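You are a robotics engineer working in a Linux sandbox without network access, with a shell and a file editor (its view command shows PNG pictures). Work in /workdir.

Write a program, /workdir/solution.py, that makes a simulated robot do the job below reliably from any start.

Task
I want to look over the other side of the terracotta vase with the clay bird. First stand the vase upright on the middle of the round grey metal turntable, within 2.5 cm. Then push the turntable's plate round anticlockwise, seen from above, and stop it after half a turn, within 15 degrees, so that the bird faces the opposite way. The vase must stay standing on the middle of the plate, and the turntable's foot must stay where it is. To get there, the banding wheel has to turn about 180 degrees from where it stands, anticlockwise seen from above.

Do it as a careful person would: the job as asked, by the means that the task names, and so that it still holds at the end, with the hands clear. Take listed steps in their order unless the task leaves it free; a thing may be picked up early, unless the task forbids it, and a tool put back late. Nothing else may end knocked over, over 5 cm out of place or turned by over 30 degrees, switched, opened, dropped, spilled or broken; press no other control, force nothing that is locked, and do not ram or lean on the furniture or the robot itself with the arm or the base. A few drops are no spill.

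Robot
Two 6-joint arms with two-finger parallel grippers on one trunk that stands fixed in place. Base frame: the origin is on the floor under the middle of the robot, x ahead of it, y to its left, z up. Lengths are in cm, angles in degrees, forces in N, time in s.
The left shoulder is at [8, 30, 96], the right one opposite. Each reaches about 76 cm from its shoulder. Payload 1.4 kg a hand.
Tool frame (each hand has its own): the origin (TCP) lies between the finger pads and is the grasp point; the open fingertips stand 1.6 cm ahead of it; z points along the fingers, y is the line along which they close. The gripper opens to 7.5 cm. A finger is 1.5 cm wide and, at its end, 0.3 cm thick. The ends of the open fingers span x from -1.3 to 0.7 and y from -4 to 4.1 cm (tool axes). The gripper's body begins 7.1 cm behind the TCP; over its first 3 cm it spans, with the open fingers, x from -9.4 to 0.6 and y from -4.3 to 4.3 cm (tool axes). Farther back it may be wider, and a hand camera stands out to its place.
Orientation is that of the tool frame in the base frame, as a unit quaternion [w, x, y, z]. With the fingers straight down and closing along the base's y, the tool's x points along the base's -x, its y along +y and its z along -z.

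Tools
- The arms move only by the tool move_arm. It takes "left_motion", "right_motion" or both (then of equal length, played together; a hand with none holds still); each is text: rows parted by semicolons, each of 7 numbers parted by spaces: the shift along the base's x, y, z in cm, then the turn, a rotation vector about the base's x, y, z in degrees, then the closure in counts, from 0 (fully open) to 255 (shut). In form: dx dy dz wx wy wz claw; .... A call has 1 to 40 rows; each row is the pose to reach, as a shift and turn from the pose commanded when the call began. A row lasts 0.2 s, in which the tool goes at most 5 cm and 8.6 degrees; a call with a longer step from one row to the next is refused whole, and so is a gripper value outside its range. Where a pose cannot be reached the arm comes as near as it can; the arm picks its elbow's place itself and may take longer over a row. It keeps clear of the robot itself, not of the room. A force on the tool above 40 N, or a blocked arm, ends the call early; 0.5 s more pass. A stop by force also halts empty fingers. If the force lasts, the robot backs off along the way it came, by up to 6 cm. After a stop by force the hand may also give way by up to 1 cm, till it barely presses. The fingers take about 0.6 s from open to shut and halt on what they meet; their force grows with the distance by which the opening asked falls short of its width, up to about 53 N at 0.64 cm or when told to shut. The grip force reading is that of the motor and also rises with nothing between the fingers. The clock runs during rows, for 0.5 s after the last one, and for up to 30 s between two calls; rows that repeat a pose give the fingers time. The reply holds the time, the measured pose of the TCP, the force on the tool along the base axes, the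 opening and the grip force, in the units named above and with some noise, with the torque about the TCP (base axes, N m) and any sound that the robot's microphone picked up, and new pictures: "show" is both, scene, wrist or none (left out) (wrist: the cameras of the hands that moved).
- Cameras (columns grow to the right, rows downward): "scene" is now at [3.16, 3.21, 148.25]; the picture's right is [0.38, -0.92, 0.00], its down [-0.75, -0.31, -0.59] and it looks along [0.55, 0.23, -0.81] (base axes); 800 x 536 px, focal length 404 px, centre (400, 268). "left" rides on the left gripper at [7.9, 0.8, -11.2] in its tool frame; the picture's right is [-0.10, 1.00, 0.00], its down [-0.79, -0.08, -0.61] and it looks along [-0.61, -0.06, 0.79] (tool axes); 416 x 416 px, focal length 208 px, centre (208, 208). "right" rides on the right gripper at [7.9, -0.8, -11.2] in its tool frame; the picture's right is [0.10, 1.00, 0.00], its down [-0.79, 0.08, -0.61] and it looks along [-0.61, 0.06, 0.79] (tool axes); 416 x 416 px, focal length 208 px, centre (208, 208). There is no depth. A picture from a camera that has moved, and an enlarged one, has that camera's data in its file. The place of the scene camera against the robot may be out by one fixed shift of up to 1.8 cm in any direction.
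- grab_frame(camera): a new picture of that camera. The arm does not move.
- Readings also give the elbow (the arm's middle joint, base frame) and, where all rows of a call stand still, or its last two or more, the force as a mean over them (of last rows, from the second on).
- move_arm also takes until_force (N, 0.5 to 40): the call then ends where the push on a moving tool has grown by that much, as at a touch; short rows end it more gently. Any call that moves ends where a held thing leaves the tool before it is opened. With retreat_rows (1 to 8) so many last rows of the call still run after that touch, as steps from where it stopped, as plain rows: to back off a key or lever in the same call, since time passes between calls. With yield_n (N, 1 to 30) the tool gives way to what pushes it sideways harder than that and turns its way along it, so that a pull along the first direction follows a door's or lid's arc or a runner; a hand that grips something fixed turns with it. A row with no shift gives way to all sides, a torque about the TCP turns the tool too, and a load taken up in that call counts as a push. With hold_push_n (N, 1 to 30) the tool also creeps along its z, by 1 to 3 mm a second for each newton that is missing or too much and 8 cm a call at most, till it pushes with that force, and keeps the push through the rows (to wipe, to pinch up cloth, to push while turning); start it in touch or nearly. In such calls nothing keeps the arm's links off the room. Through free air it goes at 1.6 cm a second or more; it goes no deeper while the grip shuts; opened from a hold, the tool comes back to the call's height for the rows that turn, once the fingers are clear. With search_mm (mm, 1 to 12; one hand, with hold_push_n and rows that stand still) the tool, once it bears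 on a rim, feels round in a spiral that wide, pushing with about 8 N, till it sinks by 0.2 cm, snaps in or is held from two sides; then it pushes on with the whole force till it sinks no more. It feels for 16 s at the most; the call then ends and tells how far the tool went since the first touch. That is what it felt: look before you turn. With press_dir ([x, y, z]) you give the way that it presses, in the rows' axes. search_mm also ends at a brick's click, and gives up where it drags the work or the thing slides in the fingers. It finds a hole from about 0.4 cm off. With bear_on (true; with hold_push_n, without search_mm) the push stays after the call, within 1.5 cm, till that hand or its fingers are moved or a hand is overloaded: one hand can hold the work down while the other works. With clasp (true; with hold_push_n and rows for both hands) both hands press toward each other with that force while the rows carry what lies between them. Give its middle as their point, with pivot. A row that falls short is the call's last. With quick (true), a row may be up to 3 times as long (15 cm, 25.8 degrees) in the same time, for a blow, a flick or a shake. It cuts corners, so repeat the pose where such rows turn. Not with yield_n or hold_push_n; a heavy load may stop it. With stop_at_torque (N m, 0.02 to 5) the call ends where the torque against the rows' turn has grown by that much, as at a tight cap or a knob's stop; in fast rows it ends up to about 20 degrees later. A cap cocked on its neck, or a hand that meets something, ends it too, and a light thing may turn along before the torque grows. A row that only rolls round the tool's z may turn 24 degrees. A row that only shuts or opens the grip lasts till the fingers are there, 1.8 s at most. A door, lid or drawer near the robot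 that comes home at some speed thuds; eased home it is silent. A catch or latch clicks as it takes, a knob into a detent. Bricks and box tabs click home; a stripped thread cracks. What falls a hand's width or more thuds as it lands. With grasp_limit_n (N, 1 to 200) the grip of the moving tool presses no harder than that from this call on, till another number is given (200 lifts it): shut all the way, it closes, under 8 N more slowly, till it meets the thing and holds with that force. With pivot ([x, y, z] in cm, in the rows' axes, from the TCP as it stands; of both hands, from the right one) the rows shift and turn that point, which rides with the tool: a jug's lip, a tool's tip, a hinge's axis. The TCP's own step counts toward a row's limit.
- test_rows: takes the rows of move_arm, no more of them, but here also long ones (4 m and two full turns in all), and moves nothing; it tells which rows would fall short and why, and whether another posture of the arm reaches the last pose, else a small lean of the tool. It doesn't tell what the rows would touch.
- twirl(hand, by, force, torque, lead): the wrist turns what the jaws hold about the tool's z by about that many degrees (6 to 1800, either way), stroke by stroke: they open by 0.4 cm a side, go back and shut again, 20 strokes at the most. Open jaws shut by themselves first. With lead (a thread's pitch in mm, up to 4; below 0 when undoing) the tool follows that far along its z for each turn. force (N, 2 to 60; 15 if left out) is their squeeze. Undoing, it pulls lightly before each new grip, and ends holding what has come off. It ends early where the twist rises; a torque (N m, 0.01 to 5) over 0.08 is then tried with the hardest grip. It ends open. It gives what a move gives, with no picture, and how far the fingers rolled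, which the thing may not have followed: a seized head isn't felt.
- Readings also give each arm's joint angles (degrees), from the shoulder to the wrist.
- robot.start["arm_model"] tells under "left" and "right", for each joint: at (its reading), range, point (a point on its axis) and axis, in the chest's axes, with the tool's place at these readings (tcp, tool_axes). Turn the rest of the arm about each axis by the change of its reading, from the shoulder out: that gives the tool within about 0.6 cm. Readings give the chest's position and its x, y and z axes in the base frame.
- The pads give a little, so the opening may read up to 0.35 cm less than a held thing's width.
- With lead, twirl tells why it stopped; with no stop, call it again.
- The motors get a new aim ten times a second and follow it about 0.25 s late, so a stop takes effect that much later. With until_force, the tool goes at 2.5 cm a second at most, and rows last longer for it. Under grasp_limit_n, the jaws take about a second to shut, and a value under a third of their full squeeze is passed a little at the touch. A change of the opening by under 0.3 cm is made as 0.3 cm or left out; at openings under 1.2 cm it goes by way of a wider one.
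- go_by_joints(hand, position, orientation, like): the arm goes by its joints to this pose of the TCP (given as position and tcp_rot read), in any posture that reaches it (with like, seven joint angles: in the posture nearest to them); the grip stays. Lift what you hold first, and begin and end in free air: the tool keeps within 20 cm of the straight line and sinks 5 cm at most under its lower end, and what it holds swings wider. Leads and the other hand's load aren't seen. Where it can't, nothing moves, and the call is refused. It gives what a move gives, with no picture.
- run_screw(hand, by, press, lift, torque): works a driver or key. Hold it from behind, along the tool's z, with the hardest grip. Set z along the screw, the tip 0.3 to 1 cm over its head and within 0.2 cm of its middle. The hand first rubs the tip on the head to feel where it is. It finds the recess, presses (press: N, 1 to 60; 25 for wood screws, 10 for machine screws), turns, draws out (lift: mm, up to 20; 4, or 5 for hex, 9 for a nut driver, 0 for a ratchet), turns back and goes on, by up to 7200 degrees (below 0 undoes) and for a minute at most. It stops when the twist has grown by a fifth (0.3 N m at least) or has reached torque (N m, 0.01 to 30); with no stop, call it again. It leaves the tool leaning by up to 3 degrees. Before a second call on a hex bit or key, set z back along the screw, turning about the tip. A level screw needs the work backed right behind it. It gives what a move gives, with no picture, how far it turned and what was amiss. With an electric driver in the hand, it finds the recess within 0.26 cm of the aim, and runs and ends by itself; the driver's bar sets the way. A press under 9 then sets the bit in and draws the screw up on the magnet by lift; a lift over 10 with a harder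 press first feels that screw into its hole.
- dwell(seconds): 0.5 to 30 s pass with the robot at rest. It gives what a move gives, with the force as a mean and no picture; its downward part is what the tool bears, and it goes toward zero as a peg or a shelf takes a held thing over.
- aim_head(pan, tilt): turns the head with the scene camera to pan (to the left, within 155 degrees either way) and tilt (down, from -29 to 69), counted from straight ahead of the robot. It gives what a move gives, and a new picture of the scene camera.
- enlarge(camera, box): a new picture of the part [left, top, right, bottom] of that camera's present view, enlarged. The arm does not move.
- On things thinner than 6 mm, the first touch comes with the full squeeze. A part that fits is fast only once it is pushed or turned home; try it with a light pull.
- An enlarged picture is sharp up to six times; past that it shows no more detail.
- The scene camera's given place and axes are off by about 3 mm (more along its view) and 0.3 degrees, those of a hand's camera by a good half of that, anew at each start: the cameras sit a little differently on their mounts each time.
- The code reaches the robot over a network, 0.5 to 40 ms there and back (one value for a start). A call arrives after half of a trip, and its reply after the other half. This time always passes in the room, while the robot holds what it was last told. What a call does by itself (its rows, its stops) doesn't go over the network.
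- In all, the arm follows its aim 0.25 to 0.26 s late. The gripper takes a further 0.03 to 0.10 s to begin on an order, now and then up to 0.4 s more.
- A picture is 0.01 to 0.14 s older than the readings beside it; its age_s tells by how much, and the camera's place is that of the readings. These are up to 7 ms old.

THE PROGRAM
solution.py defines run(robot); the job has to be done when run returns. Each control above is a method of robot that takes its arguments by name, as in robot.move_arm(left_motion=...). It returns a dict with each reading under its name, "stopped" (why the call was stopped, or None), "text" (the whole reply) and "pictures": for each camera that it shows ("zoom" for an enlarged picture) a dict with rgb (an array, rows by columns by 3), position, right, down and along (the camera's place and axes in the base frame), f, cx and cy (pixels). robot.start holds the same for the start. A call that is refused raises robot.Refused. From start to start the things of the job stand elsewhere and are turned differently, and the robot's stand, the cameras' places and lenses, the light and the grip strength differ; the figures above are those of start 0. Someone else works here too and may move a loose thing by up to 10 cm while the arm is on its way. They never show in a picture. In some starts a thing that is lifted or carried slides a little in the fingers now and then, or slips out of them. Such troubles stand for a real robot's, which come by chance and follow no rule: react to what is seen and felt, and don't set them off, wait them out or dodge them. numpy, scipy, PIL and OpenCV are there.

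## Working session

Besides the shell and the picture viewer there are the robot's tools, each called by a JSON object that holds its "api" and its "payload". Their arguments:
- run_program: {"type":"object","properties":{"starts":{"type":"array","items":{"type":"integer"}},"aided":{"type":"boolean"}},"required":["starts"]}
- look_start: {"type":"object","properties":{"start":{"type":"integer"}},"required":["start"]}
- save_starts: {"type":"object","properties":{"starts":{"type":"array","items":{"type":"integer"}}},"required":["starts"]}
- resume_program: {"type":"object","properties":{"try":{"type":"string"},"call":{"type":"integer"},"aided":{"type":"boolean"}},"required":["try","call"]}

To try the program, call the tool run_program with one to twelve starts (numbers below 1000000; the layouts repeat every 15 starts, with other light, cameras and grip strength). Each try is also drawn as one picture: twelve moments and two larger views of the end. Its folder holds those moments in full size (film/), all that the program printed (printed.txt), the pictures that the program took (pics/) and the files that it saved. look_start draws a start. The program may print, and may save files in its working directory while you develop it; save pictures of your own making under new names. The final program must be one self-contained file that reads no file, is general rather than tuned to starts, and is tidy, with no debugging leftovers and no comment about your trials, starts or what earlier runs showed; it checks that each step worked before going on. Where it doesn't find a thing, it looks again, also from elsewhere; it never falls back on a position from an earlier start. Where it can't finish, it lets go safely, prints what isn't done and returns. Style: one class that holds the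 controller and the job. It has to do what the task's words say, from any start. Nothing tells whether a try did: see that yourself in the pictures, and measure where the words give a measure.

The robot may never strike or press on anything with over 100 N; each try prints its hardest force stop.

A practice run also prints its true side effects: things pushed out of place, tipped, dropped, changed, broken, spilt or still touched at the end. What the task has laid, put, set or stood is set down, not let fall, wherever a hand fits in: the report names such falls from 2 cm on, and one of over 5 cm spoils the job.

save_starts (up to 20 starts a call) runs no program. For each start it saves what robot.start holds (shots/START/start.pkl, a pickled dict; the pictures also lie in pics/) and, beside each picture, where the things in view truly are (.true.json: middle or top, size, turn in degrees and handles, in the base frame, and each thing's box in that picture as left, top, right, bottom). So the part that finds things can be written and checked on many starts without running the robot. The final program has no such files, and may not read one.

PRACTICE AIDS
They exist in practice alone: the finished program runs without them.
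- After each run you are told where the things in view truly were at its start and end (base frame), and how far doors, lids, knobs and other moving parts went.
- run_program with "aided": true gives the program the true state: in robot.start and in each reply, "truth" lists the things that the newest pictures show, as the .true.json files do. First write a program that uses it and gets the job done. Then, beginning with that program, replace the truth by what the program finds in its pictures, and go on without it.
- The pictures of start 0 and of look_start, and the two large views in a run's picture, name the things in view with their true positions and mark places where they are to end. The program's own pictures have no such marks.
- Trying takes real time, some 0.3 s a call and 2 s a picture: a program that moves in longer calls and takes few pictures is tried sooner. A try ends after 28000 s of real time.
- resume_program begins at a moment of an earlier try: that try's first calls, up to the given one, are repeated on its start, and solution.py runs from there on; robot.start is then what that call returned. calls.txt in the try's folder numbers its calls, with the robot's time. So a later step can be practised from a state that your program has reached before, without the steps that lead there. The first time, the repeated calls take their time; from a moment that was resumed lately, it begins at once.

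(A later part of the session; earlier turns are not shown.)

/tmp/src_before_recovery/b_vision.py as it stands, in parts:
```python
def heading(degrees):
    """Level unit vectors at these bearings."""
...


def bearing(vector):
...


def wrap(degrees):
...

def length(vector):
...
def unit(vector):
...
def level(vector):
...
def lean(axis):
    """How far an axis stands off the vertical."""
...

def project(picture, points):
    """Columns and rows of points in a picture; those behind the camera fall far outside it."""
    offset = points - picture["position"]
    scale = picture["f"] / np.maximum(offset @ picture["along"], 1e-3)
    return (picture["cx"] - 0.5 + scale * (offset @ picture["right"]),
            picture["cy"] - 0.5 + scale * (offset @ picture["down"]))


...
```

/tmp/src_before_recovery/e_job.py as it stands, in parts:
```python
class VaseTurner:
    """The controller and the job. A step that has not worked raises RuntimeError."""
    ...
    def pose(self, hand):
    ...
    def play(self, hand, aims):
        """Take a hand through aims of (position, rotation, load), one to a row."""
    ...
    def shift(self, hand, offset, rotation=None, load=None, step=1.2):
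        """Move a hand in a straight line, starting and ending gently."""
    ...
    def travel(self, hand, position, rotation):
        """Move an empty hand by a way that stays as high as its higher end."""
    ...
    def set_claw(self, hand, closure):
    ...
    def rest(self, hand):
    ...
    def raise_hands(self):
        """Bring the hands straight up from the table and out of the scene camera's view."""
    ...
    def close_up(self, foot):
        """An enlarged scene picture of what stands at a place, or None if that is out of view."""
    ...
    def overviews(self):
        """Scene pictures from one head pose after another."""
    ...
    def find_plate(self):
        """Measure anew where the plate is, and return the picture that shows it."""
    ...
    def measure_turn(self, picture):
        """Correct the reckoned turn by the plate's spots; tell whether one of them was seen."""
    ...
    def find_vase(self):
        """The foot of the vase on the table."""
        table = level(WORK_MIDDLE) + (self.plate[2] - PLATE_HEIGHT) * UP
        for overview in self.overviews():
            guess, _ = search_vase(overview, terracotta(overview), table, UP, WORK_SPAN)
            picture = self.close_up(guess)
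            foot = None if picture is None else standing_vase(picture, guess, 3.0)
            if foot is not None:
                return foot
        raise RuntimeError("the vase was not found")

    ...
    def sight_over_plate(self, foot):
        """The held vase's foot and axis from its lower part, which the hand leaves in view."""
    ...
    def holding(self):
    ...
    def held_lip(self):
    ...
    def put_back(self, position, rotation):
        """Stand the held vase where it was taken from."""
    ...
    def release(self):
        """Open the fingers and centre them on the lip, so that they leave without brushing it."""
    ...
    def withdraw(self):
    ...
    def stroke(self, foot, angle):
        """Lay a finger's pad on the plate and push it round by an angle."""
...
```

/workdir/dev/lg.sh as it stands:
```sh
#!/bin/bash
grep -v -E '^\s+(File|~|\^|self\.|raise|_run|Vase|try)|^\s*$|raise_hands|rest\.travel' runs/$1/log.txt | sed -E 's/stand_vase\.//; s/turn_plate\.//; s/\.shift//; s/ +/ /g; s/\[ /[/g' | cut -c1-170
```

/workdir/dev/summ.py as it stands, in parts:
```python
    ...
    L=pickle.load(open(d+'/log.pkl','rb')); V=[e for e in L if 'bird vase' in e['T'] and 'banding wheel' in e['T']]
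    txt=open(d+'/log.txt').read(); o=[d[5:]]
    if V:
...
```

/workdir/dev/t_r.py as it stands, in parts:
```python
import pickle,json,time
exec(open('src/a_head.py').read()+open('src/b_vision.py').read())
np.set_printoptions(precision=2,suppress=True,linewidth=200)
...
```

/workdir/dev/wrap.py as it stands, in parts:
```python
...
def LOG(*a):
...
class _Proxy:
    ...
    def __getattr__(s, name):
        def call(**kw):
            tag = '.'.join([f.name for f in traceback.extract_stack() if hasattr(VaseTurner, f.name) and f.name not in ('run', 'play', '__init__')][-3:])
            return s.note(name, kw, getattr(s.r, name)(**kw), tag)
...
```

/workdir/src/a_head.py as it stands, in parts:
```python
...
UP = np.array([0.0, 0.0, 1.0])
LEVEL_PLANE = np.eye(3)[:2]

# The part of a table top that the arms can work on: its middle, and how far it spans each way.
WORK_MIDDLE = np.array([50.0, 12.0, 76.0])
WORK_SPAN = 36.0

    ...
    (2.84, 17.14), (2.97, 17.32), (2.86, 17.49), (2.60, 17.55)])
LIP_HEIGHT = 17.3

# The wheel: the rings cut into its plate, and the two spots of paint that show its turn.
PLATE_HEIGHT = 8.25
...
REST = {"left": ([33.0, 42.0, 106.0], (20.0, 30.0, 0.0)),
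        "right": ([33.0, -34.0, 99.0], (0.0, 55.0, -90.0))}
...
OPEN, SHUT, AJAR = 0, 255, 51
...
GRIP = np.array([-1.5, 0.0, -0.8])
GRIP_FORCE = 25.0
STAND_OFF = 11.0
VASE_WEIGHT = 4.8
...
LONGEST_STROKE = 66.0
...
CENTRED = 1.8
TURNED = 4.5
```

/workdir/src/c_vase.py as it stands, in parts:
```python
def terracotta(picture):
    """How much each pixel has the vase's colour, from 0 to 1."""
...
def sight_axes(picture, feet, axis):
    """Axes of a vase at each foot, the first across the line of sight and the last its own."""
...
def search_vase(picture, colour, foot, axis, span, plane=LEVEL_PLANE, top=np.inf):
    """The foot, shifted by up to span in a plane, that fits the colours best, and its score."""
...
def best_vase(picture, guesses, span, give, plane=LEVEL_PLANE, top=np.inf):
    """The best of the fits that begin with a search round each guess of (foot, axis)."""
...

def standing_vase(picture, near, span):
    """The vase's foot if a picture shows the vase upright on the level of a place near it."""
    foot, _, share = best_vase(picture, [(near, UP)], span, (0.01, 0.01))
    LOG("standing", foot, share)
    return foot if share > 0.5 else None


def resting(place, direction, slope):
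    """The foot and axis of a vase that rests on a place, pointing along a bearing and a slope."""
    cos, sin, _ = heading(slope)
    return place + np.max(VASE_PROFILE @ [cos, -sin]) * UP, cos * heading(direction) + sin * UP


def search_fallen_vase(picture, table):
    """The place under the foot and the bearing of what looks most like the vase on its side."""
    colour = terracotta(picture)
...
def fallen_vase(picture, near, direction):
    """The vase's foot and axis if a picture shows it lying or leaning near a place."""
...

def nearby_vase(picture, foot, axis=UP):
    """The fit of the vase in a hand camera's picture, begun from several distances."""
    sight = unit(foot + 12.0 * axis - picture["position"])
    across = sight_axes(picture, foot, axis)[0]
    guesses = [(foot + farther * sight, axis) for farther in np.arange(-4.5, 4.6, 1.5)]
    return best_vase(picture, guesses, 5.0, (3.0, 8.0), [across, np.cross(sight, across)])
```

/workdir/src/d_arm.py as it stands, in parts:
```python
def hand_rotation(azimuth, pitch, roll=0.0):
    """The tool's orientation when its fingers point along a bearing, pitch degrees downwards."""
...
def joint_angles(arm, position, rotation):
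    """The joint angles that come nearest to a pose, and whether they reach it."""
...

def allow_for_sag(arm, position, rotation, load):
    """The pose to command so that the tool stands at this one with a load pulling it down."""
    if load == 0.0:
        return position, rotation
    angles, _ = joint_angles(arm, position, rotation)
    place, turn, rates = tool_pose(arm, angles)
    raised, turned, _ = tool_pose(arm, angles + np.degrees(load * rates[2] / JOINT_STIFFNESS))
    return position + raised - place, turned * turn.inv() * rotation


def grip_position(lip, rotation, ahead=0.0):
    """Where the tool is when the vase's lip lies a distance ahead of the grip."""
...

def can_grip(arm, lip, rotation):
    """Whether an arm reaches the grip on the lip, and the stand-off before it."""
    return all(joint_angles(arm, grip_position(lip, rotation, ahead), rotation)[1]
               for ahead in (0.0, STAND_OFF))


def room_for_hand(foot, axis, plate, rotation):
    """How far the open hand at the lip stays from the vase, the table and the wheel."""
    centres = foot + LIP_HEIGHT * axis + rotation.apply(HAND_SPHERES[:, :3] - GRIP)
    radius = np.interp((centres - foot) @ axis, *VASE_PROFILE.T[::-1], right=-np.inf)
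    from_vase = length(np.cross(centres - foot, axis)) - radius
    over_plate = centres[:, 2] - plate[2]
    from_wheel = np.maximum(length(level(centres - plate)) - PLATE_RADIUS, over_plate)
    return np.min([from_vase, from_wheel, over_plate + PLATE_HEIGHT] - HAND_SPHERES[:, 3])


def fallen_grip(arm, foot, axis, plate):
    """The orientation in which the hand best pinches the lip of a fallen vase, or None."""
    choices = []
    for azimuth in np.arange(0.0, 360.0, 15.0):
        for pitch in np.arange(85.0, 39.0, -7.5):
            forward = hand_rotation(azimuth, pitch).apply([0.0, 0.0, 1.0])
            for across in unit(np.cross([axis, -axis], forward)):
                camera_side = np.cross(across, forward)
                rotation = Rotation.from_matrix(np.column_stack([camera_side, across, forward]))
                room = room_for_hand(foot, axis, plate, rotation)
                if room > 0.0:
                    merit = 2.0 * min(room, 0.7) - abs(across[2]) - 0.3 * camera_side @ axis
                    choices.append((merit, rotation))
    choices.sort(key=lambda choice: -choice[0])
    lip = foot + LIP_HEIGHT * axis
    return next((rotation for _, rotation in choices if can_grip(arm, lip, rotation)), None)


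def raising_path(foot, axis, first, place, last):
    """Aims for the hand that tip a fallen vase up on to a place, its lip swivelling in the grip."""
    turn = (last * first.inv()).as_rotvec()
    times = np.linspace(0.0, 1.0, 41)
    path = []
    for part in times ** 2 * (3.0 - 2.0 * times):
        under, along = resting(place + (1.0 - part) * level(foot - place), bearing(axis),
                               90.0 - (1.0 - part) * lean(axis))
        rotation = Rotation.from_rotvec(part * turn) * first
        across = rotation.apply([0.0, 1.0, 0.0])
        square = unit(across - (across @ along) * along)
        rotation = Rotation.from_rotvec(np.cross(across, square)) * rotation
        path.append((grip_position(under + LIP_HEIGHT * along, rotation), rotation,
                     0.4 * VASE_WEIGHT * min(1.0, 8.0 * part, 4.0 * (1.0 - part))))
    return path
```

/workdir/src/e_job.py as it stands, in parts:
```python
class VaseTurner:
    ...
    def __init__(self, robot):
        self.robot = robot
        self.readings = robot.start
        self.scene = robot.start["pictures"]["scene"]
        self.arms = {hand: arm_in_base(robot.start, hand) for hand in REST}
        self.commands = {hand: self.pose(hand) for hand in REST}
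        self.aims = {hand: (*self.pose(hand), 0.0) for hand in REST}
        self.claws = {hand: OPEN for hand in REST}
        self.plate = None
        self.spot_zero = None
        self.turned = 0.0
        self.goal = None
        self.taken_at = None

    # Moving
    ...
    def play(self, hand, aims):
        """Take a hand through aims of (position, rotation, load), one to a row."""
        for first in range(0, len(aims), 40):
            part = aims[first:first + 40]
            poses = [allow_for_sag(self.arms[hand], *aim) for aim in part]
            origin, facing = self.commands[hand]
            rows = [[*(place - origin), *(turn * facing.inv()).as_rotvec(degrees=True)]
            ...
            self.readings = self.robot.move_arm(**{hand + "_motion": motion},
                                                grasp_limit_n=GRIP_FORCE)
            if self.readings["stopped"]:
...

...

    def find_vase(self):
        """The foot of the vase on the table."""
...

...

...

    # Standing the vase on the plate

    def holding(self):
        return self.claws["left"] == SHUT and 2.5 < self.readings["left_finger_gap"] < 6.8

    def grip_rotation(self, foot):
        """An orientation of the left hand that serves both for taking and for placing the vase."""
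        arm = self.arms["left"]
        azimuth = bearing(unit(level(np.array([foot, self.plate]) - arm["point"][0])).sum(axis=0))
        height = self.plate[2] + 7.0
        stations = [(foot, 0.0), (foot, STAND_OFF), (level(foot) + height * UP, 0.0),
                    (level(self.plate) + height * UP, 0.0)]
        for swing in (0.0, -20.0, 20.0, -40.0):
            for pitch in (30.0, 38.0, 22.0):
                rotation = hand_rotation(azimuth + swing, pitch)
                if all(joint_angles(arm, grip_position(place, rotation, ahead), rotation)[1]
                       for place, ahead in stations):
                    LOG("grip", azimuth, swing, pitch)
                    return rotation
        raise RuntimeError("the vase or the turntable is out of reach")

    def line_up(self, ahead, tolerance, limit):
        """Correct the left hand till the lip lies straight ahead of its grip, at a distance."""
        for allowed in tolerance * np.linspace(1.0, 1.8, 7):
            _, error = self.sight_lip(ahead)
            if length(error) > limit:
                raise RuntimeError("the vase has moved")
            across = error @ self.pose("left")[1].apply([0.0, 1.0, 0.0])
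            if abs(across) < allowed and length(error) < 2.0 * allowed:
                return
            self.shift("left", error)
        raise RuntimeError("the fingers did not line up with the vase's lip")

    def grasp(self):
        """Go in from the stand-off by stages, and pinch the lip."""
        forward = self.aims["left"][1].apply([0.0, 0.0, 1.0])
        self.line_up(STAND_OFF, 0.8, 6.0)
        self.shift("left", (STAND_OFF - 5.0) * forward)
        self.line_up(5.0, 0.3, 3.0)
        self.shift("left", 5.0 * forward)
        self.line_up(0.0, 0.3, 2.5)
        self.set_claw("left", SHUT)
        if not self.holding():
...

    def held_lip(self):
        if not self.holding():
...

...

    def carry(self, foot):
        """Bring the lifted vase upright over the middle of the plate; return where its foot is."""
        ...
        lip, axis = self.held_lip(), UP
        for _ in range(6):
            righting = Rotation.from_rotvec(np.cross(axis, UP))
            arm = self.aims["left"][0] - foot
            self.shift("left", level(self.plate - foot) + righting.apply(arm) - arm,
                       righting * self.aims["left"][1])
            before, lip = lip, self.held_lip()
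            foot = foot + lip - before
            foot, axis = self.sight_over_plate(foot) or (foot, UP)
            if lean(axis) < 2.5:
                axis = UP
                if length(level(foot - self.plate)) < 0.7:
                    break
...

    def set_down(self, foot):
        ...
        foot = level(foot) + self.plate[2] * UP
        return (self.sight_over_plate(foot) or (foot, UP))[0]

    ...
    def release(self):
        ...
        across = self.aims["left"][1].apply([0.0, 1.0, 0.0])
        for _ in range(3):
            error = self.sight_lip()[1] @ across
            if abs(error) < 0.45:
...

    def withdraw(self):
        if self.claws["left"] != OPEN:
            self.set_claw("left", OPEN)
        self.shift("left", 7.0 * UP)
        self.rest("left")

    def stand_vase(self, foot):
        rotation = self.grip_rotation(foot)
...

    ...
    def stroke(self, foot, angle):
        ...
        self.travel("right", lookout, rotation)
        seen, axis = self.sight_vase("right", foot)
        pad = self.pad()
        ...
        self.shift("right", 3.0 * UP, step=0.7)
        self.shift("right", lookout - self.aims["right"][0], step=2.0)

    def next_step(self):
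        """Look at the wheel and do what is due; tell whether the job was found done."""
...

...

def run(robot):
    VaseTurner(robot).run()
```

```bash
cd /workdir && python - <<'E'
s=open('src/e_job.py').read()
def rep(a,b,cnt=1):
    global s
    assert s.count(a)>=1,a
    s=s.replace(a,b)
def between(a,b,new):
    global s
    i=s.index(a); j=s.index(b,i)
    s=s[:i]+new+s[j:]
rep("        self.taken_at = None\n","        self.standing_grip = None\n        self.placed = False\n        self.setbacks = 0\n")
between("    def find_vase(self):","    # Standing the vase",'''    def on_table(self, place):
        return level(place) + (self.plate[2] - PLATE_HEIGHT) * UP

    def find_vase(self):
        """The foot and the axis of the vase on the table, standing or fallen."""
        table = self.on_table(WORK_MIDDLE)
        for overview in self.overviews():
            guess, _ = search_vase(overview, terracotta(overview), table, UP, WORK_SPAN)
            picture = self.close_up(guess)
            vase = picture and standing_vase(picture, guess, 3.0)
            if not vase:
                guess, direction = search_fallen_vase(overview, table)
                picture = self.close_up(guess + 0.5 * LIP_HEIGHT * heading(direction))
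                vase = picture and fallen_vase(picture, guess, direction)
            if vase:
                return vase
        raise RuntimeError("the vase was not found")

    def sight_vase(self, hand, foot, axis=UP):
        """The vase's foot and axis as a hand's camera sees them, near where they are expected."""
        picture = self.robot.grab_frame(camera=hand)["pictures"][hand]
        foot, axis, share = nearby_vase(picture, foot, axis)
        LOG("sight", hand, foot, np.degrees(axis[:2]), share)
        if share < 0.48:
            raise RuntimeError(f"the vase is not where the {hand} hand expects it")
        return foot, axis

    def sight_lip(self, axis=UP, ahead=0.0):
        """Where the left camera sees the lip, and how far that is off a point ahead of the grip."""
        position, rotation = self.pose("left")
        expected = position + rotation.apply(GRIP + [0.0, 0.0, ahead])
        foot, axis = self.sight_vase("left", expected - LIP_HEIGHT * axis, axis)
        lip = foot + LIP_HEIGHT * axis
        LOG("lip in tool", ahead, rotation.inv().apply(lip - expected))
        return lip, lip - expected

''')
between("    def holding(self):","    def held_lip(self):",'''    def holding(self):
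        return (self.claws["left"] == SHUT and self.readings["left_finger_gap"] > 2.5
                and self.readings["left_grip_force"] > 0.25 * GRIP_FORCE)

    def grip_rotation(self, foot):
        """An orientation of the left hand that serves both for taking and for placing the vase."""
        arm = self.arms["left"]
        azimuth = bearing(unit(level(np.array([foot, self.plate]) - arm["point"][0])).sum(axis=0))
        lifted = level(np.array([foot, self.plate])) + (self.plate[2] + LIP_HEIGHT + 7.0) * UP
        for swing in (0.0, -20.0, 20.0, -40.0):
            for pitch in (30.0, 38.0, 22.0):
                rotation = hand_rotation(azimuth + swing, pitch)
                if can_grip(arm, foot + LIP_HEIGHT * UP, rotation) and all(
                        reaches(arm, grip_position(lip, rotation), rotation) for lip in lifted):
                    LOG("grip", azimuth, swing, pitch)
                    return rotation
        raise RuntimeError("the vase or the turntable is out of reach")

    def line_up(self, axis, ahead, tolerance, limit):
        """Correct the left hand till the lip lies straight ahead of its grip, at a distance."""
        for allowed in tolerance * np.linspace(1.0, 1.8, 7):
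            _, error = self.sight_lip(axis, ahead)
            if length(error) > limit:
                raise RuntimeError("the vase has moved")
            across = error @ self.pose("left")[1].apply([0.0, 1.0, 0.0])
            if abs(across) < allowed and length(error) < 2.0 * allowed:
                return
            self.shift("left", error)
        raise RuntimeError("the fingers did not line up with the vase's lip")

    def grasp(self, foot, axis, rotation):
        """Go up to the vase by stages, and pinch its lip."""
        forward = rotation.apply([0.0, 0.0, 1.0])
        self.travel("left", grip_position(foot + LIP_HEIGHT * axis, rotation, STAND_OFF), rotation)
        self.line_up(axis, STAND_OFF, 0.8, 6.0)
        self.shift("left", (STAND_OFF - 5.0) * forward)
        self.line_up(axis, 5.0, 0.3, 3.0)
        self.shift("left", 5.0 * forward)
        self.line_up(axis, 0.0, 0.3, 2.5)
        self.standing_grip = self.aims["left"][:2]
        self.set_claw("left", SHUT)
        if not self.holding():
            raise RuntimeError("the fingers did not close on the vase")

''')
rep("self.sight_over_plate(foot) or (foot, UP)\n","held_vase(self.find_plate(), foot) or (foot, UP)\n")
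rep("(self.sight_over_plate(foot) or (foot, UP))[0]","(held_vase(self.find_plate(), foot) or (foot, UP))[0]")
rep('''        self.shift("left", 7.0 * UP)
''','''        self.shift("left", 7.0 * UP, load=0.0)
''')
between("    def stand_vase(self, foot):","        for _ in range(3):\n            foot = self.set_down",'''    def raise_vase(self, foot, axis):
        """Take a fallen vase by its lip and tip it up on to its foot."""
        first = fallen_grip(self.arms["left"], foot, axis, self.plate)
        if first is None:
            raise RuntimeError("the lip of the fallen vase is out of reach")
        place = self.on_table(foot - 3.0 * axis)
        path = raising_path(foot, axis, first, place, self.grip_rotation(place))
        self.grasp(foot, axis, first)
        offset = self.aims["left"][0] - path[0][0]
        path = [(position + offset, rotation, load) for position, rotation, load in path]
        self.standing_grip = path[-1][:2]
        self.play("left", path)
        for _ in range(4):
            self.held_lip()
            picture = self.close_up(place)
            _, axis = picture and held_vase(picture, place) or (place, UP)
            if lean(axis) < 4.0:
                break
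            self.shift("left", -LIP_HEIGHT * level(axis))
        self.release()

    def stand_vase(self, foot):
        self.grasp(foot, UP, self.grip_rotation(foot))
''')
between("    def next_step(self):","def run(robot):",'''    # The job

    def clear_hands(self):
        """Let go of the vase where it can stand, and take both hands back to their rest."""
        if self.holding():
            self.put_back(*self.standing_grip)
        for hand, (position, _) in REST.items():
            if length(position - self.aims[hand][0]) > 0.1:
                if self.claws[hand] == SHUT:
                    self.set_claw(hand, OPEN)
                rise = 7.0 if hand == "left" else position[2] - self.aims[hand][0][2]
                self.shift(hand, rise * UP, load=0.0)
                self.rest(hand)

    def next_step(self):
        """Look at the wheel and do what is due; tell whether the job was found done."""
        self.clear_hands()
        picture = self.find_plate()
        measured = self.measure_turn(picture)
        foot, axis = standing_vase(picture, self.plate, 7.0) or self.find_vase()
        self.placed = length(foot - self.plate) < CENTRED
        if lean(axis) > 20.0:
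            self.raise_vase(foot, axis)
            return False
        if not self.placed:
            self.stand_vase(foot)
            return False
        if self.goal is None:
            self.goal = 180.0 + np.clip(0.5 * self.turned, -7.0, 7.0)
        missing = self.goal - self.turned
        LOG("remaining", missing, measured, foot - self.plate)
        if abs(missing) > TURNED:
            self.stroke(foot, np.clip(missing, -LONGEST_STROKE, LONGEST_STROKE))
            return False
        return True

    def attempt(self, step):
        """What a step returns, or False after a setback."""
        try:
            return step()
        except (RuntimeError, self.robot.Refused) as trouble:
            print(f"Setback: {trouble}.")
            LOG("SETBACK", trouble)
            self.setbacks += 1
            return False

    def run(self):
        self.attempt(self.raise_hands)
        for _ in range(MOST_STEPS):
            if self.attempt(self.next_step):
                return
            if self.setbacks >= MOST_SETBACKS:
                break
        self.attempt(self.clear_hands)
        print("Not done.")


''')
rep('''        self.shift("right", lookout - self.aims["right"][0], step=2.0)
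''','''        self.shift("right", lookout - self.aims["right"][0], step=2.0)
''')
between("    def withdraw(self):","    def raise_vase","")
open('src/e_job.py','w').write(s)

s=open('src/a_head.py').read()
rep("TURNED = 4.5\n","TURNED = 4.5\nMOST_STEPS = 30\nMOST_SETBACKS = 12\n")
open('src/a_head.py','w').write(s)

s=open('src/c_vase.py').read()
between("def standing_vase(","def resting(",'''def standing_vase(picture, near, span):
    """The vase's foot and axis if a picture shows it upright on the level of a place near it."""
    foot, _, share = best_vase(picture, [(near, UP)], span, (0.01, 0.01))
    LOG("standing", foot, share)
    return (foot, UP) if share > 0.5 else None


def held_vase(picture, near):
    """The vase's foot and axis if a picture shows its lower part, under the hand, near a place."""
    foot, axis, share = best_vase(picture, [(near, UP)], 8.0, (0.3, 8.0), top=11.0)
    LOG("down", foot - near, np.degrees(axis[:2]), share)
    return (foot, axis) if share > 0.35 else None


''')
open('src/c_vase.py','w').write(s)

s=open('src/d_arm.py').read()
between("def can_grip(","def room_for_hand",'''def can_grip(arm, lip, rotation):
    """Whether an arm reaches the grip on the lip, and the stand-off before it."""
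    return all(reaches(arm, grip_position(lip, rotation, ahead), rotation)
               for ahead in (0.0, STAND_OFF))


''')
rep("def allow_for_sag(",'''def reaches(arm, position, rotation):
    return joint_angles(arm, position, rotation)[1]


def allow_for_sag(''')
open('src/d_arm.py','w').write(s)
E
cat > dev/x_rec.py <<'E'
MOST_SETBACKS=1; MOST_STEPS=1
def _rh(self):
    self.rest('left'); self.rest('right')
VaseTurner.raise_hands=_rh
E
grep -n "arm_model" -r runs/016_start45/printed.txt | head -1; ls dev; dev/build.sh dev dev/x_rec.py
```

```text
base.py
bench.pkl
bench.py
build.sh
e1.py
e2.py
e3.py
e4.py
e5.py
e6.py
grip.py
kin.py
kin_only.py
ld.py
lg.sh
lib.py
lie1.py
mkbench.py
mont.py
prof.py
reach2.py
reach3.py
sh.py
snaps.py
stiff.py
strokes.py
summ.py
t_ik.py
t_plate.py
t_prof.py
t_r.py
t_right.py
t_vase.py
wrap.py
x1.py
x_pivot.py
x_rec.py
```

{"api": "resume_program", "payload": {"try": "011_start42", "call": 59, "aided": true}}

```text
start 42: the program ran to its end; ended at 136 s after 37 calls; force stops 0; side effects: vase tipped; picture: runs/017_start42/film.png
truly, at the start (base frame, cm): bird vase middle [49.1, 27.7, 84.7], turned 23.0 degrees; banding wheel plate top [50.1, 1.6, 84.3], turned -44.0 degrees; banding wheel middle [50.1, 1.6, 83.6], turned to -0.0 degrees (shut 0.0, open 360.0); clay ball middle [37.1, 39.2, 77.2]; banding wheel stand middle [50.1, 1.6, 78.9], turned -44.0 degrees; small round clay cutter middle [12.3, 63.2, 77.0], turned -44.0 degrees; right table drawer middle [73.0, -17.9, 67.6], slid to 0.0 (shut 0.0, open 25.0); clay tub lid middle [56.9, 61.8, 81.2], turned -34.0 degrees; clay tub middle [56.9, 61.8, 78.6], turned -34.0 degrees; rolled clay beak middle [69.9, 15.8, 76.8]; round rolling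 board middle [71.5, 17.8, 76.3], turned -44.0 degrees
truly, at the end (base frame, cm): bird vase middle [50.2, 24.7, 80.1], turned -99.0 degrees; banding wheel plate top [50.1, 1.6, 84.3], turned -44.0 degrees; banding wheel middle [50.1, 1.6, 83.6], turned to -0.0 degrees (shut 0.0, open 360.0); clay ball middle [37.1, 39.2, 77.2]; clay tub lid middle [56.9, 61.8, 81.2], turned -34.0 degrees; fan rotor middle [40.0, 81.8, 102.5], turned to 0.0 degrees (shut 0.0, open 180.0); clay tub middle [56.9, 61.8, 78.6], turned -34.0 degrees; small round clay cutter middle [12.3, 63.2, 77.0], turned -44.0 degrees; large round clay cutter middle [18.1, 72.8, 77.0], turned -44.0 degrees; banding wheel stand middle [50.1, 1.6, 78.9], turned -44.0 degrees
truly, parts that move: banding wheel turns from 0 (shut) to 360 (open) degrees: -0 at the start, -0 to -0 on the way, -0 at the end; right table drawer slides from 0 (shut) to 250 (open) mm: 0 at the start, 0 to 0 on the way, 0 at the end; fan rotor turns from 0 (shut) to 180 (open) degrees: 0 at the start, 0 to 0 on the way, 0 at the end
Setback: the vase is not where the left hand expects it.
Not done.
```

```bash
cd /workdir && dev/lg.sh 017_start42; python - <<'E'
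import pickle
L=pickle.load(open('/workdir/runs/017_start42/log.pkl','rb')); print([(k,list(e['pictures'])) for k,e in enumerate(L) if e['pictures']])
E
```

```text
 plate at [50.07 1.39 84.42] 0.99
 standing [55.93 -3.35 84.42] 0.07
 standing [32.85 14.5 76.17] 0.14
 fallen [41.43 23.25 80.99] [-0.61 -0.79 0.03] 0.88
 grip -19.84 0.00 30.00
10 grasp.travel t96 l [32.31 13.67 105.65] Fz -1.4 gap 7.48 | v [-13.2 14.5 -9.9] yaw 148.0 tilt 91 w -0.0
11 grasp.travel t99 l [32.38 13.34 91.78] Fz 2.0 gap 7.48 | v [-13.2 14.5 -9.9] yaw 148.0 tilt 91 w -0.0
 sight left [43.04 22.42 80.62] [-37.4 -43.4] 0.83
 lip in tool 11.00 [-0.83 0.12 1.61]
13 grasp.line_up t100 l [32.21 12.44 90.33] Fz 1.5 gap 7.48 | v [-13.2 14.5 -9.9] yaw 148.0 tilt 91 w -0.0
 sight left [42.93 22.43 80.8 ] [-37.22 -43.56] 0.82
 lip in tool 11.00 [-0.22 0. -0.08]
15 raise_vase.grasp t102 l [32.01 11.94 84.4 ] Fz 0.8 gap 7.48 | v [-13.2 14.5 -9.9] yaw 148.0 tilt 91 w -0.0
 sight left [42.66 22.31 80.84] [-37.01 -43.71] 0.98
 lip in tool 5.00 [-0.67 0.45 0.2 ]
17 grasp.line_up t103 l [31.59 11.61 83.86] Fz 0.3 gap 7.48 | v [-13.2 14.5 -9.9] yaw 148.0 tilt 91 w -0.0
 sight left [42.49 22.12 81.04] [-36.66 -43.95] 0.87
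 lip in tool 5.00 [-0.51 0.83 -0.18]
19 grasp.line_up t104 l [32.33 10.56 84.24] Fz -0.4 gap 7.48 | v [-13.2 14.5 -9.9] yaw 148.0 tilt 91 w -0.0
 sight left [42.82 22.31 80.75] [-37.15 -43.61] 0.90
 lip in tool 5.00 [0.41 -0.34 -0.29]
21 raise_vase.grasp t106 l [32.42 9.82 79.6 ] Fz 1.5 gap 7.48 | v [-13.2 14.5 -9.9] yaw 148.0 tilt 91 w -0.0
 sight left [42.77 22.38 80.73] [-37.27 -43.51] 0.97
 lip in tool 0.00 [0.43 -0.42 -0.09]
23 grasp.line_up t107 l [31.99 10.4 79.17] Fz 0.4 gap 7.48 | v [-13.2 14.5 -9.9] yaw 148.0 tilt 91 w -0.0
 sight left [42.48 22.17 80.81] [-36.7 -43.97] 0.91
 lip in tool 0.00 [-0.24 0.29 -0.13]
25 raise_vase.grasp.set_claw t110 l [32.01 10.47 79.07] Fz 0.4 gap 5.61 | v [-13.3 14.5 -9.9] yaw 146.0 tilt 91 w -0.0
26 attempt.next_step.raise_vase t119 l [43.24 25.71 90.99] Fz 1.7 gap 5.54 | v [-9.9 26.9 -9.8] yaw 173.0 tilt 27 w -0.0
27 attempt.next_step.raise_vase t119 l [43.34 25.73 90.95] Fz 1.4 gap 5.54 | v [-9.8 26.9 -9.9] yaw 173.0 tilt 27 w -0.0
 sight left [42.44 28.18 76.26] [-4.22 -3.67] 0.39
 SETBACK the vase is not where the left hand expects it
29 put_back.bear t122 l [43.7 25.5 91.3] Fz -3.9 gap 5.54 | v [-9.5 26.6 -9.7] yaw 173.0 tilt 26 w -0.0
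30 clear_hands.put_back t123 l [43.87 25.43 93.43] Fz -7.0 gap 5.54 | v [-9.3 26.5 -7.6] yaw 173.0 tilt 26 w -0.0
31 clear_hands.put_back t124 l [43.87 25.43 93.43] Fz -7.3 gap 5.54 | v [-9.3 26.5 -7.6] yaw 173.0 tilt 26 w -0.0
32 clear_hands.put_back t126 l [44.02 25.45 91.98] Fz -1.7 gap 5.54 | v [-9. 26.5 -9. ] yaw 173.0 tilt 25 w -0.0
33 put_back.bear t128 l [43.58 25.46 91.11] Fz 0.5 gap 5.54 | v [-9.6 26.4 -9.7] yaw 173.0 tilt 26 w -0.0
34 attempt.clear_hands.set_claw t130 l [43.65 25.49 91.2 ] Fz 0.5 gap 7.51 | v [0.1 23.1 -9.9] yaw -99.0 tilt 91 w -0.0
35 attempt.clear_hands t132 l [43.25 25.57 97.06] Fz -2.2 gap 7.51 | v [0.1 23.1 -9.9] yaw -99.0 tilt 91 w -0.0
[(0, ['scene']), (5, ['scene']), (6, ['zoom']), (7, ['scene']), (8, ['zoom']), (9, ['zoom']), (12, ['left']), (14, ['left']), (16, ['left']), (18, ['left']), (20, ['left']), (22, ['left']), (24, ['left']), (28, ['left'])]
```

View /workdir/runs/017_start42/film.png

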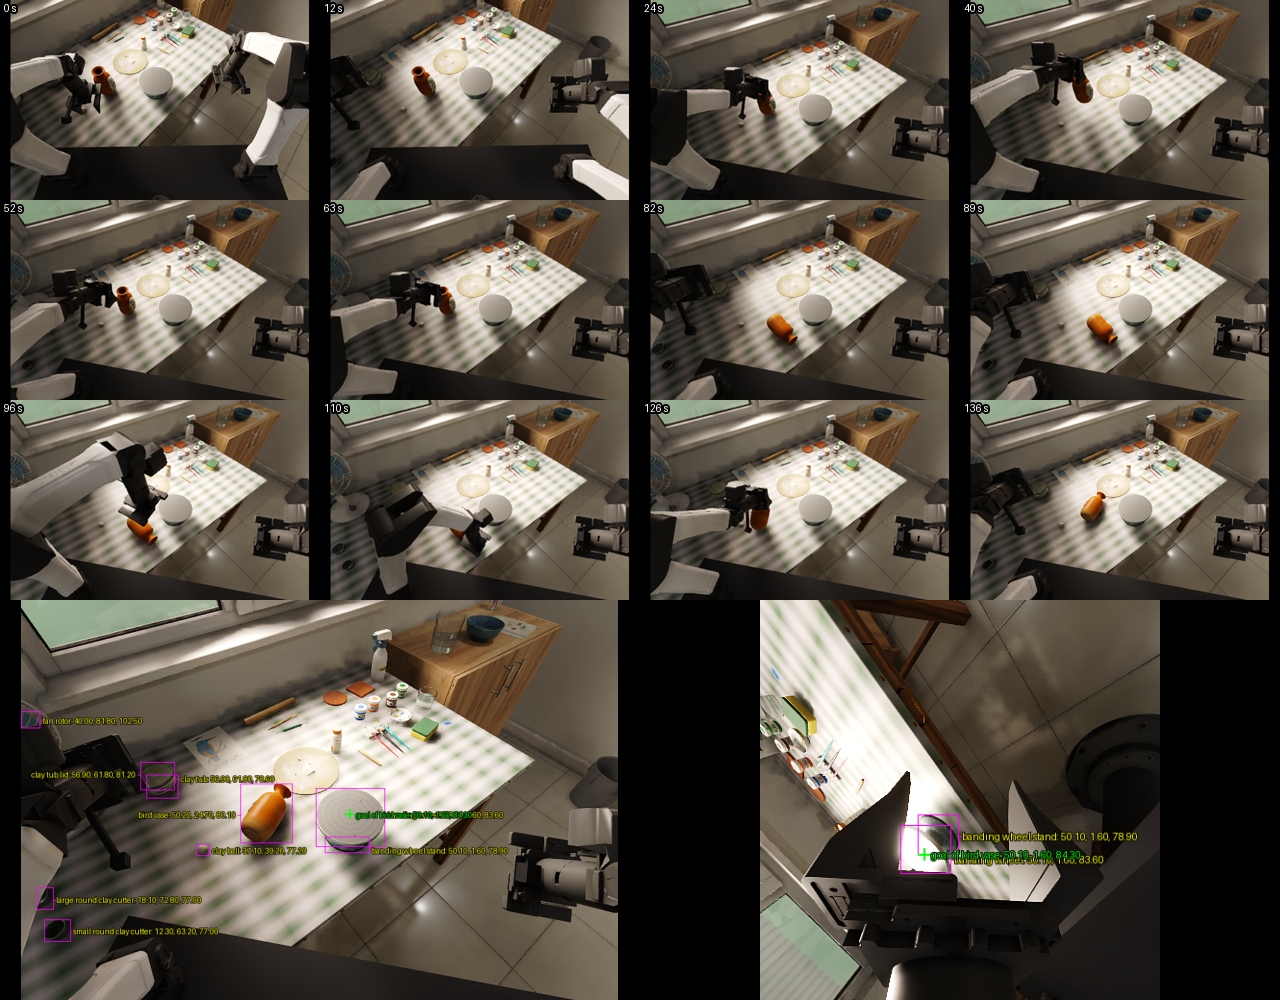

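```bash
cd /workdir && cat > dev/ed.py <<'E'
class Ed:
    def __init__(s,f): s.f='/workdir/src/'+f; s.s=open(s.f).read()
    def __enter__(s): return s
    def __exit__(s,t,*a):
        if t is None: open(s.f,'w').write(s.s)
    def rep(s,a,b):
        assert a in s.s,a
        s.s=s.s.replace(a,b)
    def between(s,a,b,new):
        i=s.s.index(a); j=s.s.index(b,i) if b else len(s.s); s.s=s.s[:i]+new+s.s[j:]
E
python - <<'E'
exec(open('/workdir/dev/ed.py').read())
with Ed('a_head.py') as e:
    e.rep("GRIP_FORCE = 25.0\n","FIRM_GRIP, LIGHT_GRIP = 25.0, 9.0\n")
with Ed('c_vase.py') as e:
    e.between("def nearby_vase(",None,'''def nearby_vase(picture, lip, axes):
    """The fit of the vase in a hand camera's picture, begun from several axes and distances."""
    sight = unit(lip - 5.0 * axes[0] - picture["position"])
    across = sight_axes(picture, lip, axes[0])[0]
    guesses = [(lip - LIP_HEIGHT * axis + farther * sight, axis)
               for axis in axes for farther in np.arange(-4.5, 4.6, 1.5)]
    return best_vase(picture, guesses, 5.0, (3.0, 8.0), [across, np.cross(sight, across)])


''')
with Ed('d_arm.py') as e:
    e.rep("merit = 2.0 * min(room, 0.7) - abs(across[2]) - 0.3 * camera_side @ axis\n","as_usual = -(0.4 * camera_side + 0.2 * forward) @ axis\n")
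    e.rep("choices.append((merit, rotation))","choices.append((2.0 * min(room, 0.7) - abs(across[2]) + as_usual, rotation))")
with Ed('e_job.py') as e:
    e.rep("grasp_limit_n=GRIP_FORCE","grasp_limit_n=self.squeeze")
    e.rep("        self.plate = None\n","        self.squeeze = FIRM_GRIP\n        self.plate = None\n")
    e.rep("> 0.25 * GRIP_FORCE","> 3.0")
    e.rep("def sight_vase(self, hand, foot, axis=UP):","def sight_vase(self, hand, lip, axes):")
    e.rep("nearby_vase(picture, foot, axis)","nearby_vase(picture, lip, axes)")
    e.rep('self.sight_vase("left", expected - LIP_HEIGHT * axis, axis)','self.sight_vase("left", expected, [axis])')
    e.rep('self.sight_vase("right", foot)','self.sight_vase("right", foot + LIP_HEIGHT * UP, [UP])')
    e.rep("def grasp(self, foot, axis, rotation):","def grasp(self, foot, axis, rotation, squeeze):")
    e.rep('''        self.set_claw("left", SHUT)
''','''        self.squeeze = squeeze
        self.set_claw("left", SHUT)
''')
    e.rep("self.grasp(foot, axis, first)","self.grasp(foot, axis, first, LIGHT_GRIP)")
    e.rep("self.grasp(foot, UP, self.grip_rotation(foot))","self.grasp(foot, UP, self.grip_rotation(foot), FIRM_GRIP)")
    e.between("            righting = Rotation.from_rotvec(np.cross(axis, UP))","            before, lip",'''            self.tip_upright(foot, axis, level(self.plate - foot))
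''')
    e.rep("    def carry(self, foot):",'''    def tip_upright(self, foot, axis, offset=0.0):
        """Turn the held vase upright about its foot, and move the foot by an offset."""
        position, rotation, _ = self.aims["left"]
        turn = turn_between(axis, UP)
        self.shift("left", foot + offset + turn.apply(position - foot) - position, turn * rotation)

    def carry(self, foot):''')
    e.rep("Rotation.from_rotvec(np.cross(axis, UP))","turn_between(axis, UP)")
    e.between("        for _ in range(4):\n            self.held_lip()","    def stand_vase",'''        for _ in range(6):
            position, rotation = self.pose("left")
            swivels = np.outer([0.0, -14.0, 14.0, -28.0, 28.0], rotation.apply([0.0, 1.0, 0.0]))
            foot, axis = self.sight_vase("left", position + rotation.apply(GRIP),
                                         Rotation.from_rotvec(swivels, degrees=True).apply(UP))
            if lean(axis) < 4.0:
                break
            self.tip_upright(foot, axis)
        self.release()

''')
with Ed('d_arm.py') as e:
    e.rep('''        square = unit(across - (across @ along) * along)
        rotation = Rotation.from_rotvec(np.cross(across, square)) * rotation
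''','''        rotation = turn_between(across, unit(across - (across @ along) * along)) * rotation
''')
with Ed('b_vision.py') as e:
    e.rep("def project(",'''def turn_between(first, second):
    """The least rotation that takes one unit vector to another."""
    return Rotation.from_quat([*np.cross(first, second), 1.0 + first @ second])


def project(''')
E
cat > dev/x_top.py <<'E'
MOST_SETBACKS=2
def _run2(self):
    self.raise_hands(); self.find_plate(); foot,_=self.find_vase()
    a=float(int(self.robot.start['pictures']['scene']['rgb'].sum())%360) if DIRS is None else DIRS
    self.grasp(foot,UP,self.grip_rotation(foot),9.0)
    self.tip_upright(foot+2.5*heading(a),unit(UP-0.5*heading(a))); self.set_claw('left',OPEN)
    LOG('TOPPLED',a)
    for _ in range(3):
        self.clear_hands(); foot,axis=self.find_vase()
        if lean(axis)<20: print('UPRIGHT',a); return
        self.attempt(lambda:self.raise_vase(foot,axis))
        if self.setbacks>=MOST_SETBACKS: break
    print('FAILED',a)
VaseTurner.run=_run2; DIRS=None
E
sed -i "s/f.name not in ('run', 'play', '__init__')/f.name not in ('run', 'play', '__init__', 'attempt', 'next_step')/" dev/wrap.py
dev/build.sh dev dev/x_rec.py
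```

```text
(no output)
```

{"api": "resume_program", "payload": {"try": "011_start42", "call": 59, "aided": true}}

```text
start 42: the program ran to its end; ended at 133 s after 37 calls; force stops 0; side effects: none; picture: runs/018_start42/film.png
truly, at the start (base frame, cm): bird vase middle [49.1, 27.7, 84.7], turned 23.0 degrees; banding wheel plate top [50.1, 1.6, 84.3], turned -44.0 degrees; banding wheel middle [50.1, 1.6, 83.6], turned to -0.0 degrees (shut 0.0, open 360.0); clay ball middle [37.1, 39.2, 77.2]; banding wheel stand middle [50.1, 1.6, 78.9], turned -44.0 degrees; small round clay cutter middle [12.3, 63.2, 77.0], turned -44.0 degrees; right table drawer middle [73.0, -17.9, 67.6], slid to 0.0 (shut 0.0, open 25.0); clay tub lid middle [56.9, 61.8, 81.2], turned -34.0 degrees; clay tub middle [56.9, 61.8, 78.6], turned -34.0 degrees; rolled clay beak middle [69.9, 15.8, 76.8]; round rolling board middle [71.5, 17.8, 76.3], turned -44.0 degrees
truly, at the end (base frame, cm): bird vase middle [36.1, 28.7, 84.7], turned 171.0 degrees; banding wheel plate top [50.1, 1.6, 84.3], turned -44.0 degrees; banding wheel middle [50.1, 1.6, 83.6], turned to -0.0 degrees (shut 0.0, open 360.0); clay ball middle [37.1, 39.2, 77.2]; clay tub lid middle [56.9, 61.8, 81.2], turned -34.0 degrees; fan rotor middle [40.0, 81.8, 102.5], turned to 0.0 degrees (shut 0.0, open 180.0); clay tub middle [56.9, 61.8, 78.6], turned -34.0 degrees; small round clay cutter middle [12.3, 63.2, 77.0], turned -44.0 degrees; large round clay cutter middle [18.1, 72.8, 77.0], turned -44.0 degrees; banding wheel stand middle [50.1, 1.6, 78.9], turned -44.0 degrees
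truly, parts that move: banding wheel turns from 0 (shut) to 360 (open) degrees: -0 at the start, -0 to -0 on the way, -0 at the end; right table drawer slides from 0 (shut) to 250 (open) mm: 0 at the start, 0 to 0 on the way, 0 at the end; fan rotor turns from 0 (shut) to 180 (open) degrees: 0 at the start, 0 to 0 on the way, 0 at the end
Not done.
```

```bash
cd /workdir && dev/lg.sh 018_start42 | tail -16
```

```text
23 raise_vase.grasp.set_claw t110 l [32.42 10.62 80.23] Fz 1.1 gap 5.75 | v [-13.2 14.5 -9.9] yaw 148.0 tilt 91 w -0.0
24 raise_vase t118 l [43.57 26. 91.42] Fz 0.3 gap 5.68 | v [-8.9 26.4 -9.6] yaw 172.0 tilt 26 w -0.0
25 raise_vase t119 l [43.57 26.04 91.41] Fz 1.9 gap 5.68 | v [-8.9 26.4 -9.6] yaw 172.0 tilt 26 w -0.0
 sight left [37.47 30.06 77.59] [22.87 -13.41] 0.77
27 raise_vase.tip_upright t122 l [37.16 29.3 92.08] Fz 0.3 gap 5.68 | v [-13. 27.9 -8.7] yaw 171.0 tilt 6 w -0.0
 sight left [36.23 29.67 76.34] [3.52 -0.1 ] 0.70
29 raise_vase.release.set_claw t125 l [37.56 29.21 93.61] Fz -2.3 gap 7.48 | v [-14. 27.1 -8.3] yaw 171.0 tilt 0 w -0.0
 sight left [36.31 29.53 76.06] [-2.25 -3.6 ] 0.65
 lip in tool 0.00 [2.22 -1.09 -0.84]
31 raise_vase.release t126 l [37.52 28.54 94.22] Fz -1.7 gap 7.48 | v [-14. 27.1 -8.3] yaw 171.0 tilt 0 w -0.0
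 sight left [35.89 29.33 75.99] [-0.53 -3.12] 0.69
 lip in tool 0.00 [2.69 -0.32 -0.82]
33 raise_vase.release t127 l [37.34 27.78 94.94] Fz -3.8 gap 7.48 | v [-14. 27.1 -8.3] yaw 171.0 tilt 0 w -0.0
 sight left [36.14 29.38 76.08] [-1.36 -3.18] 0.76
 lip in tool 0.00 [3.1 0.62 -0.82]
35 clear_hands t129 l [37.22 27.79 101.43] Fz -3.8 gap 7.48 | v [-14. 27.1 -8.3] yaw 171.0 tilt 0 w -0.0
```

```bash
cd /workdir && python - <<'E'
exec(open('/workdir/dev/ed.py').read())
with Ed('d_arm.py') as e:
    e.between("def raising_path(",None,'''def raising_path(arm, foot, axis, table, first):
    """Aims that tip a fallen vase up as it rolls on its foot's edge and swivels in the grip."""
    facing = bearing((turn_between(axis, UP) * first).apply(ACROSS)) - 90.0
    spin = wrap(bearing(foot - arm["point"][0]) - facing)
    spin -= np.clip(spin, -35.0, 35.0)
    turn = (hand_rotation(facing + spin, 30.0) * first.inv()).as_rotvec()
    rolling = ROLLING_RADIUS * (np.radians(spin) * np.cross(axis, UP) - level(axis))
    path = []
    for part in eased(np.linspace(0.0, 1.0, 40)):
        place = level(foot) + part * rolling + table * UP
        under, along = resting(place, bearing(axis), 90.0 - (1.0 - part) * lean(axis))
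        rotation = Rotation.from_rotvec(part * turn) * first
        across = rotation.apply(ACROSS)
        rotation = turn_between(across, unit(across - (across @ along) * along)) * rotation
        load = 0.4 * VASE_WEIGHT * min(1.0, 8.0 * part, 4.0 * (1.0 - part))
        path.append((grip_position(under + LIP_HEIGHT * along, rotation), rotation, load))
    return path


''')
    e.rep(".apply([0.0, 0.0, 1.0])",".apply(FORWARD)")
    e.rep("GRIP + [0.0, 0.0, ahead]","GRIP + ahead * FORWARD")
with Ed('a_head.py') as e:
    e.rep("LEVEL_PLANE = np.eye(3)[:2]\n","LEVEL_PLANE = np.eye(3)[:2]\n\n# In a tool's frame: the line along which the fingers close, and the way they point.\nACROSS, FORWARD = np.eye(3)[1:]\n")
    e.rep("LIP_HEIGHT = 17.3\n","LIP_HEIGHT = 17.3\nROLLING_RADIUS = 3.4\n")
with Ed('b_vision.py') as e:
    e.rep("def turn_between(",'''def eased(times):
    """The progress of a motion that starts and ends gently, at times from 0 to 1."""
    return times ** 2 * (3.0 - 2.0 * times)


def turn_between(''')
with Ed('e_job.py') as e:
    e.rep("times ** 2 * (3.0 - 2.0 * times)","eased(times)")
    e.rep(".apply([0.0, 0.0, 1.0])",".apply(FORWARD)")
    e.rep(".apply([0.0, 1.0, 0.0])",".apply(ACROSS)")
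    e.rep("GRIP + [0.0, 0.0, ahead]","GRIP + ahead * FORWARD")
    e.between("        place = self.on_table(foot - 3.0","        self.grasp(foot, axis, first",'''        path = raising_path(self.arms["left"], foot, axis, self.plate[2] - PLATE_HEIGHT, first)
''')
    e.between("    def on_table(","    def find_vase","")
    e.rep("self.on_table(WORK_MIDDLE)","level(WORK_MIDDLE) + (self.plate[2] - PLATE_HEIGHT) * UP")
E
cat > dev/rec.py <<'E'
import sys,re
for d in sys.argv[1:]:
    o=d[5:]; on=False
    for l in open(d+'/log.txt'):
        l=re.sub(r' +',' ',l.strip()).replace('[ ','[')
        if l.startswith('TOPPLED'): o+=' '+l
        if l.startswith('fallen'): o+='\n  '+l; on=True
        if not on: continue
        if l.startswith('sight left'): o+=' s'+l.split()[-1][1:]
        if l.startswith('SETBACK') or 'Error' in l: o+=' '+l[:90]
        m=re.match(r'(\d+) (\S+) .* gap (\S+) .* tilt (\S+) w (\S+)',l)
        if m and not re.search('travel|line_up|grasp.shift',m[2]): o+=' %s:%s(g%s t%s)'%(m[1],m[2].replace('.shift','').split('.')[-1][:5],m[3][:3],m[4])
    print(o)
E
dev/build.sh dev dev/x_top.py
```

```text
(no output)
```

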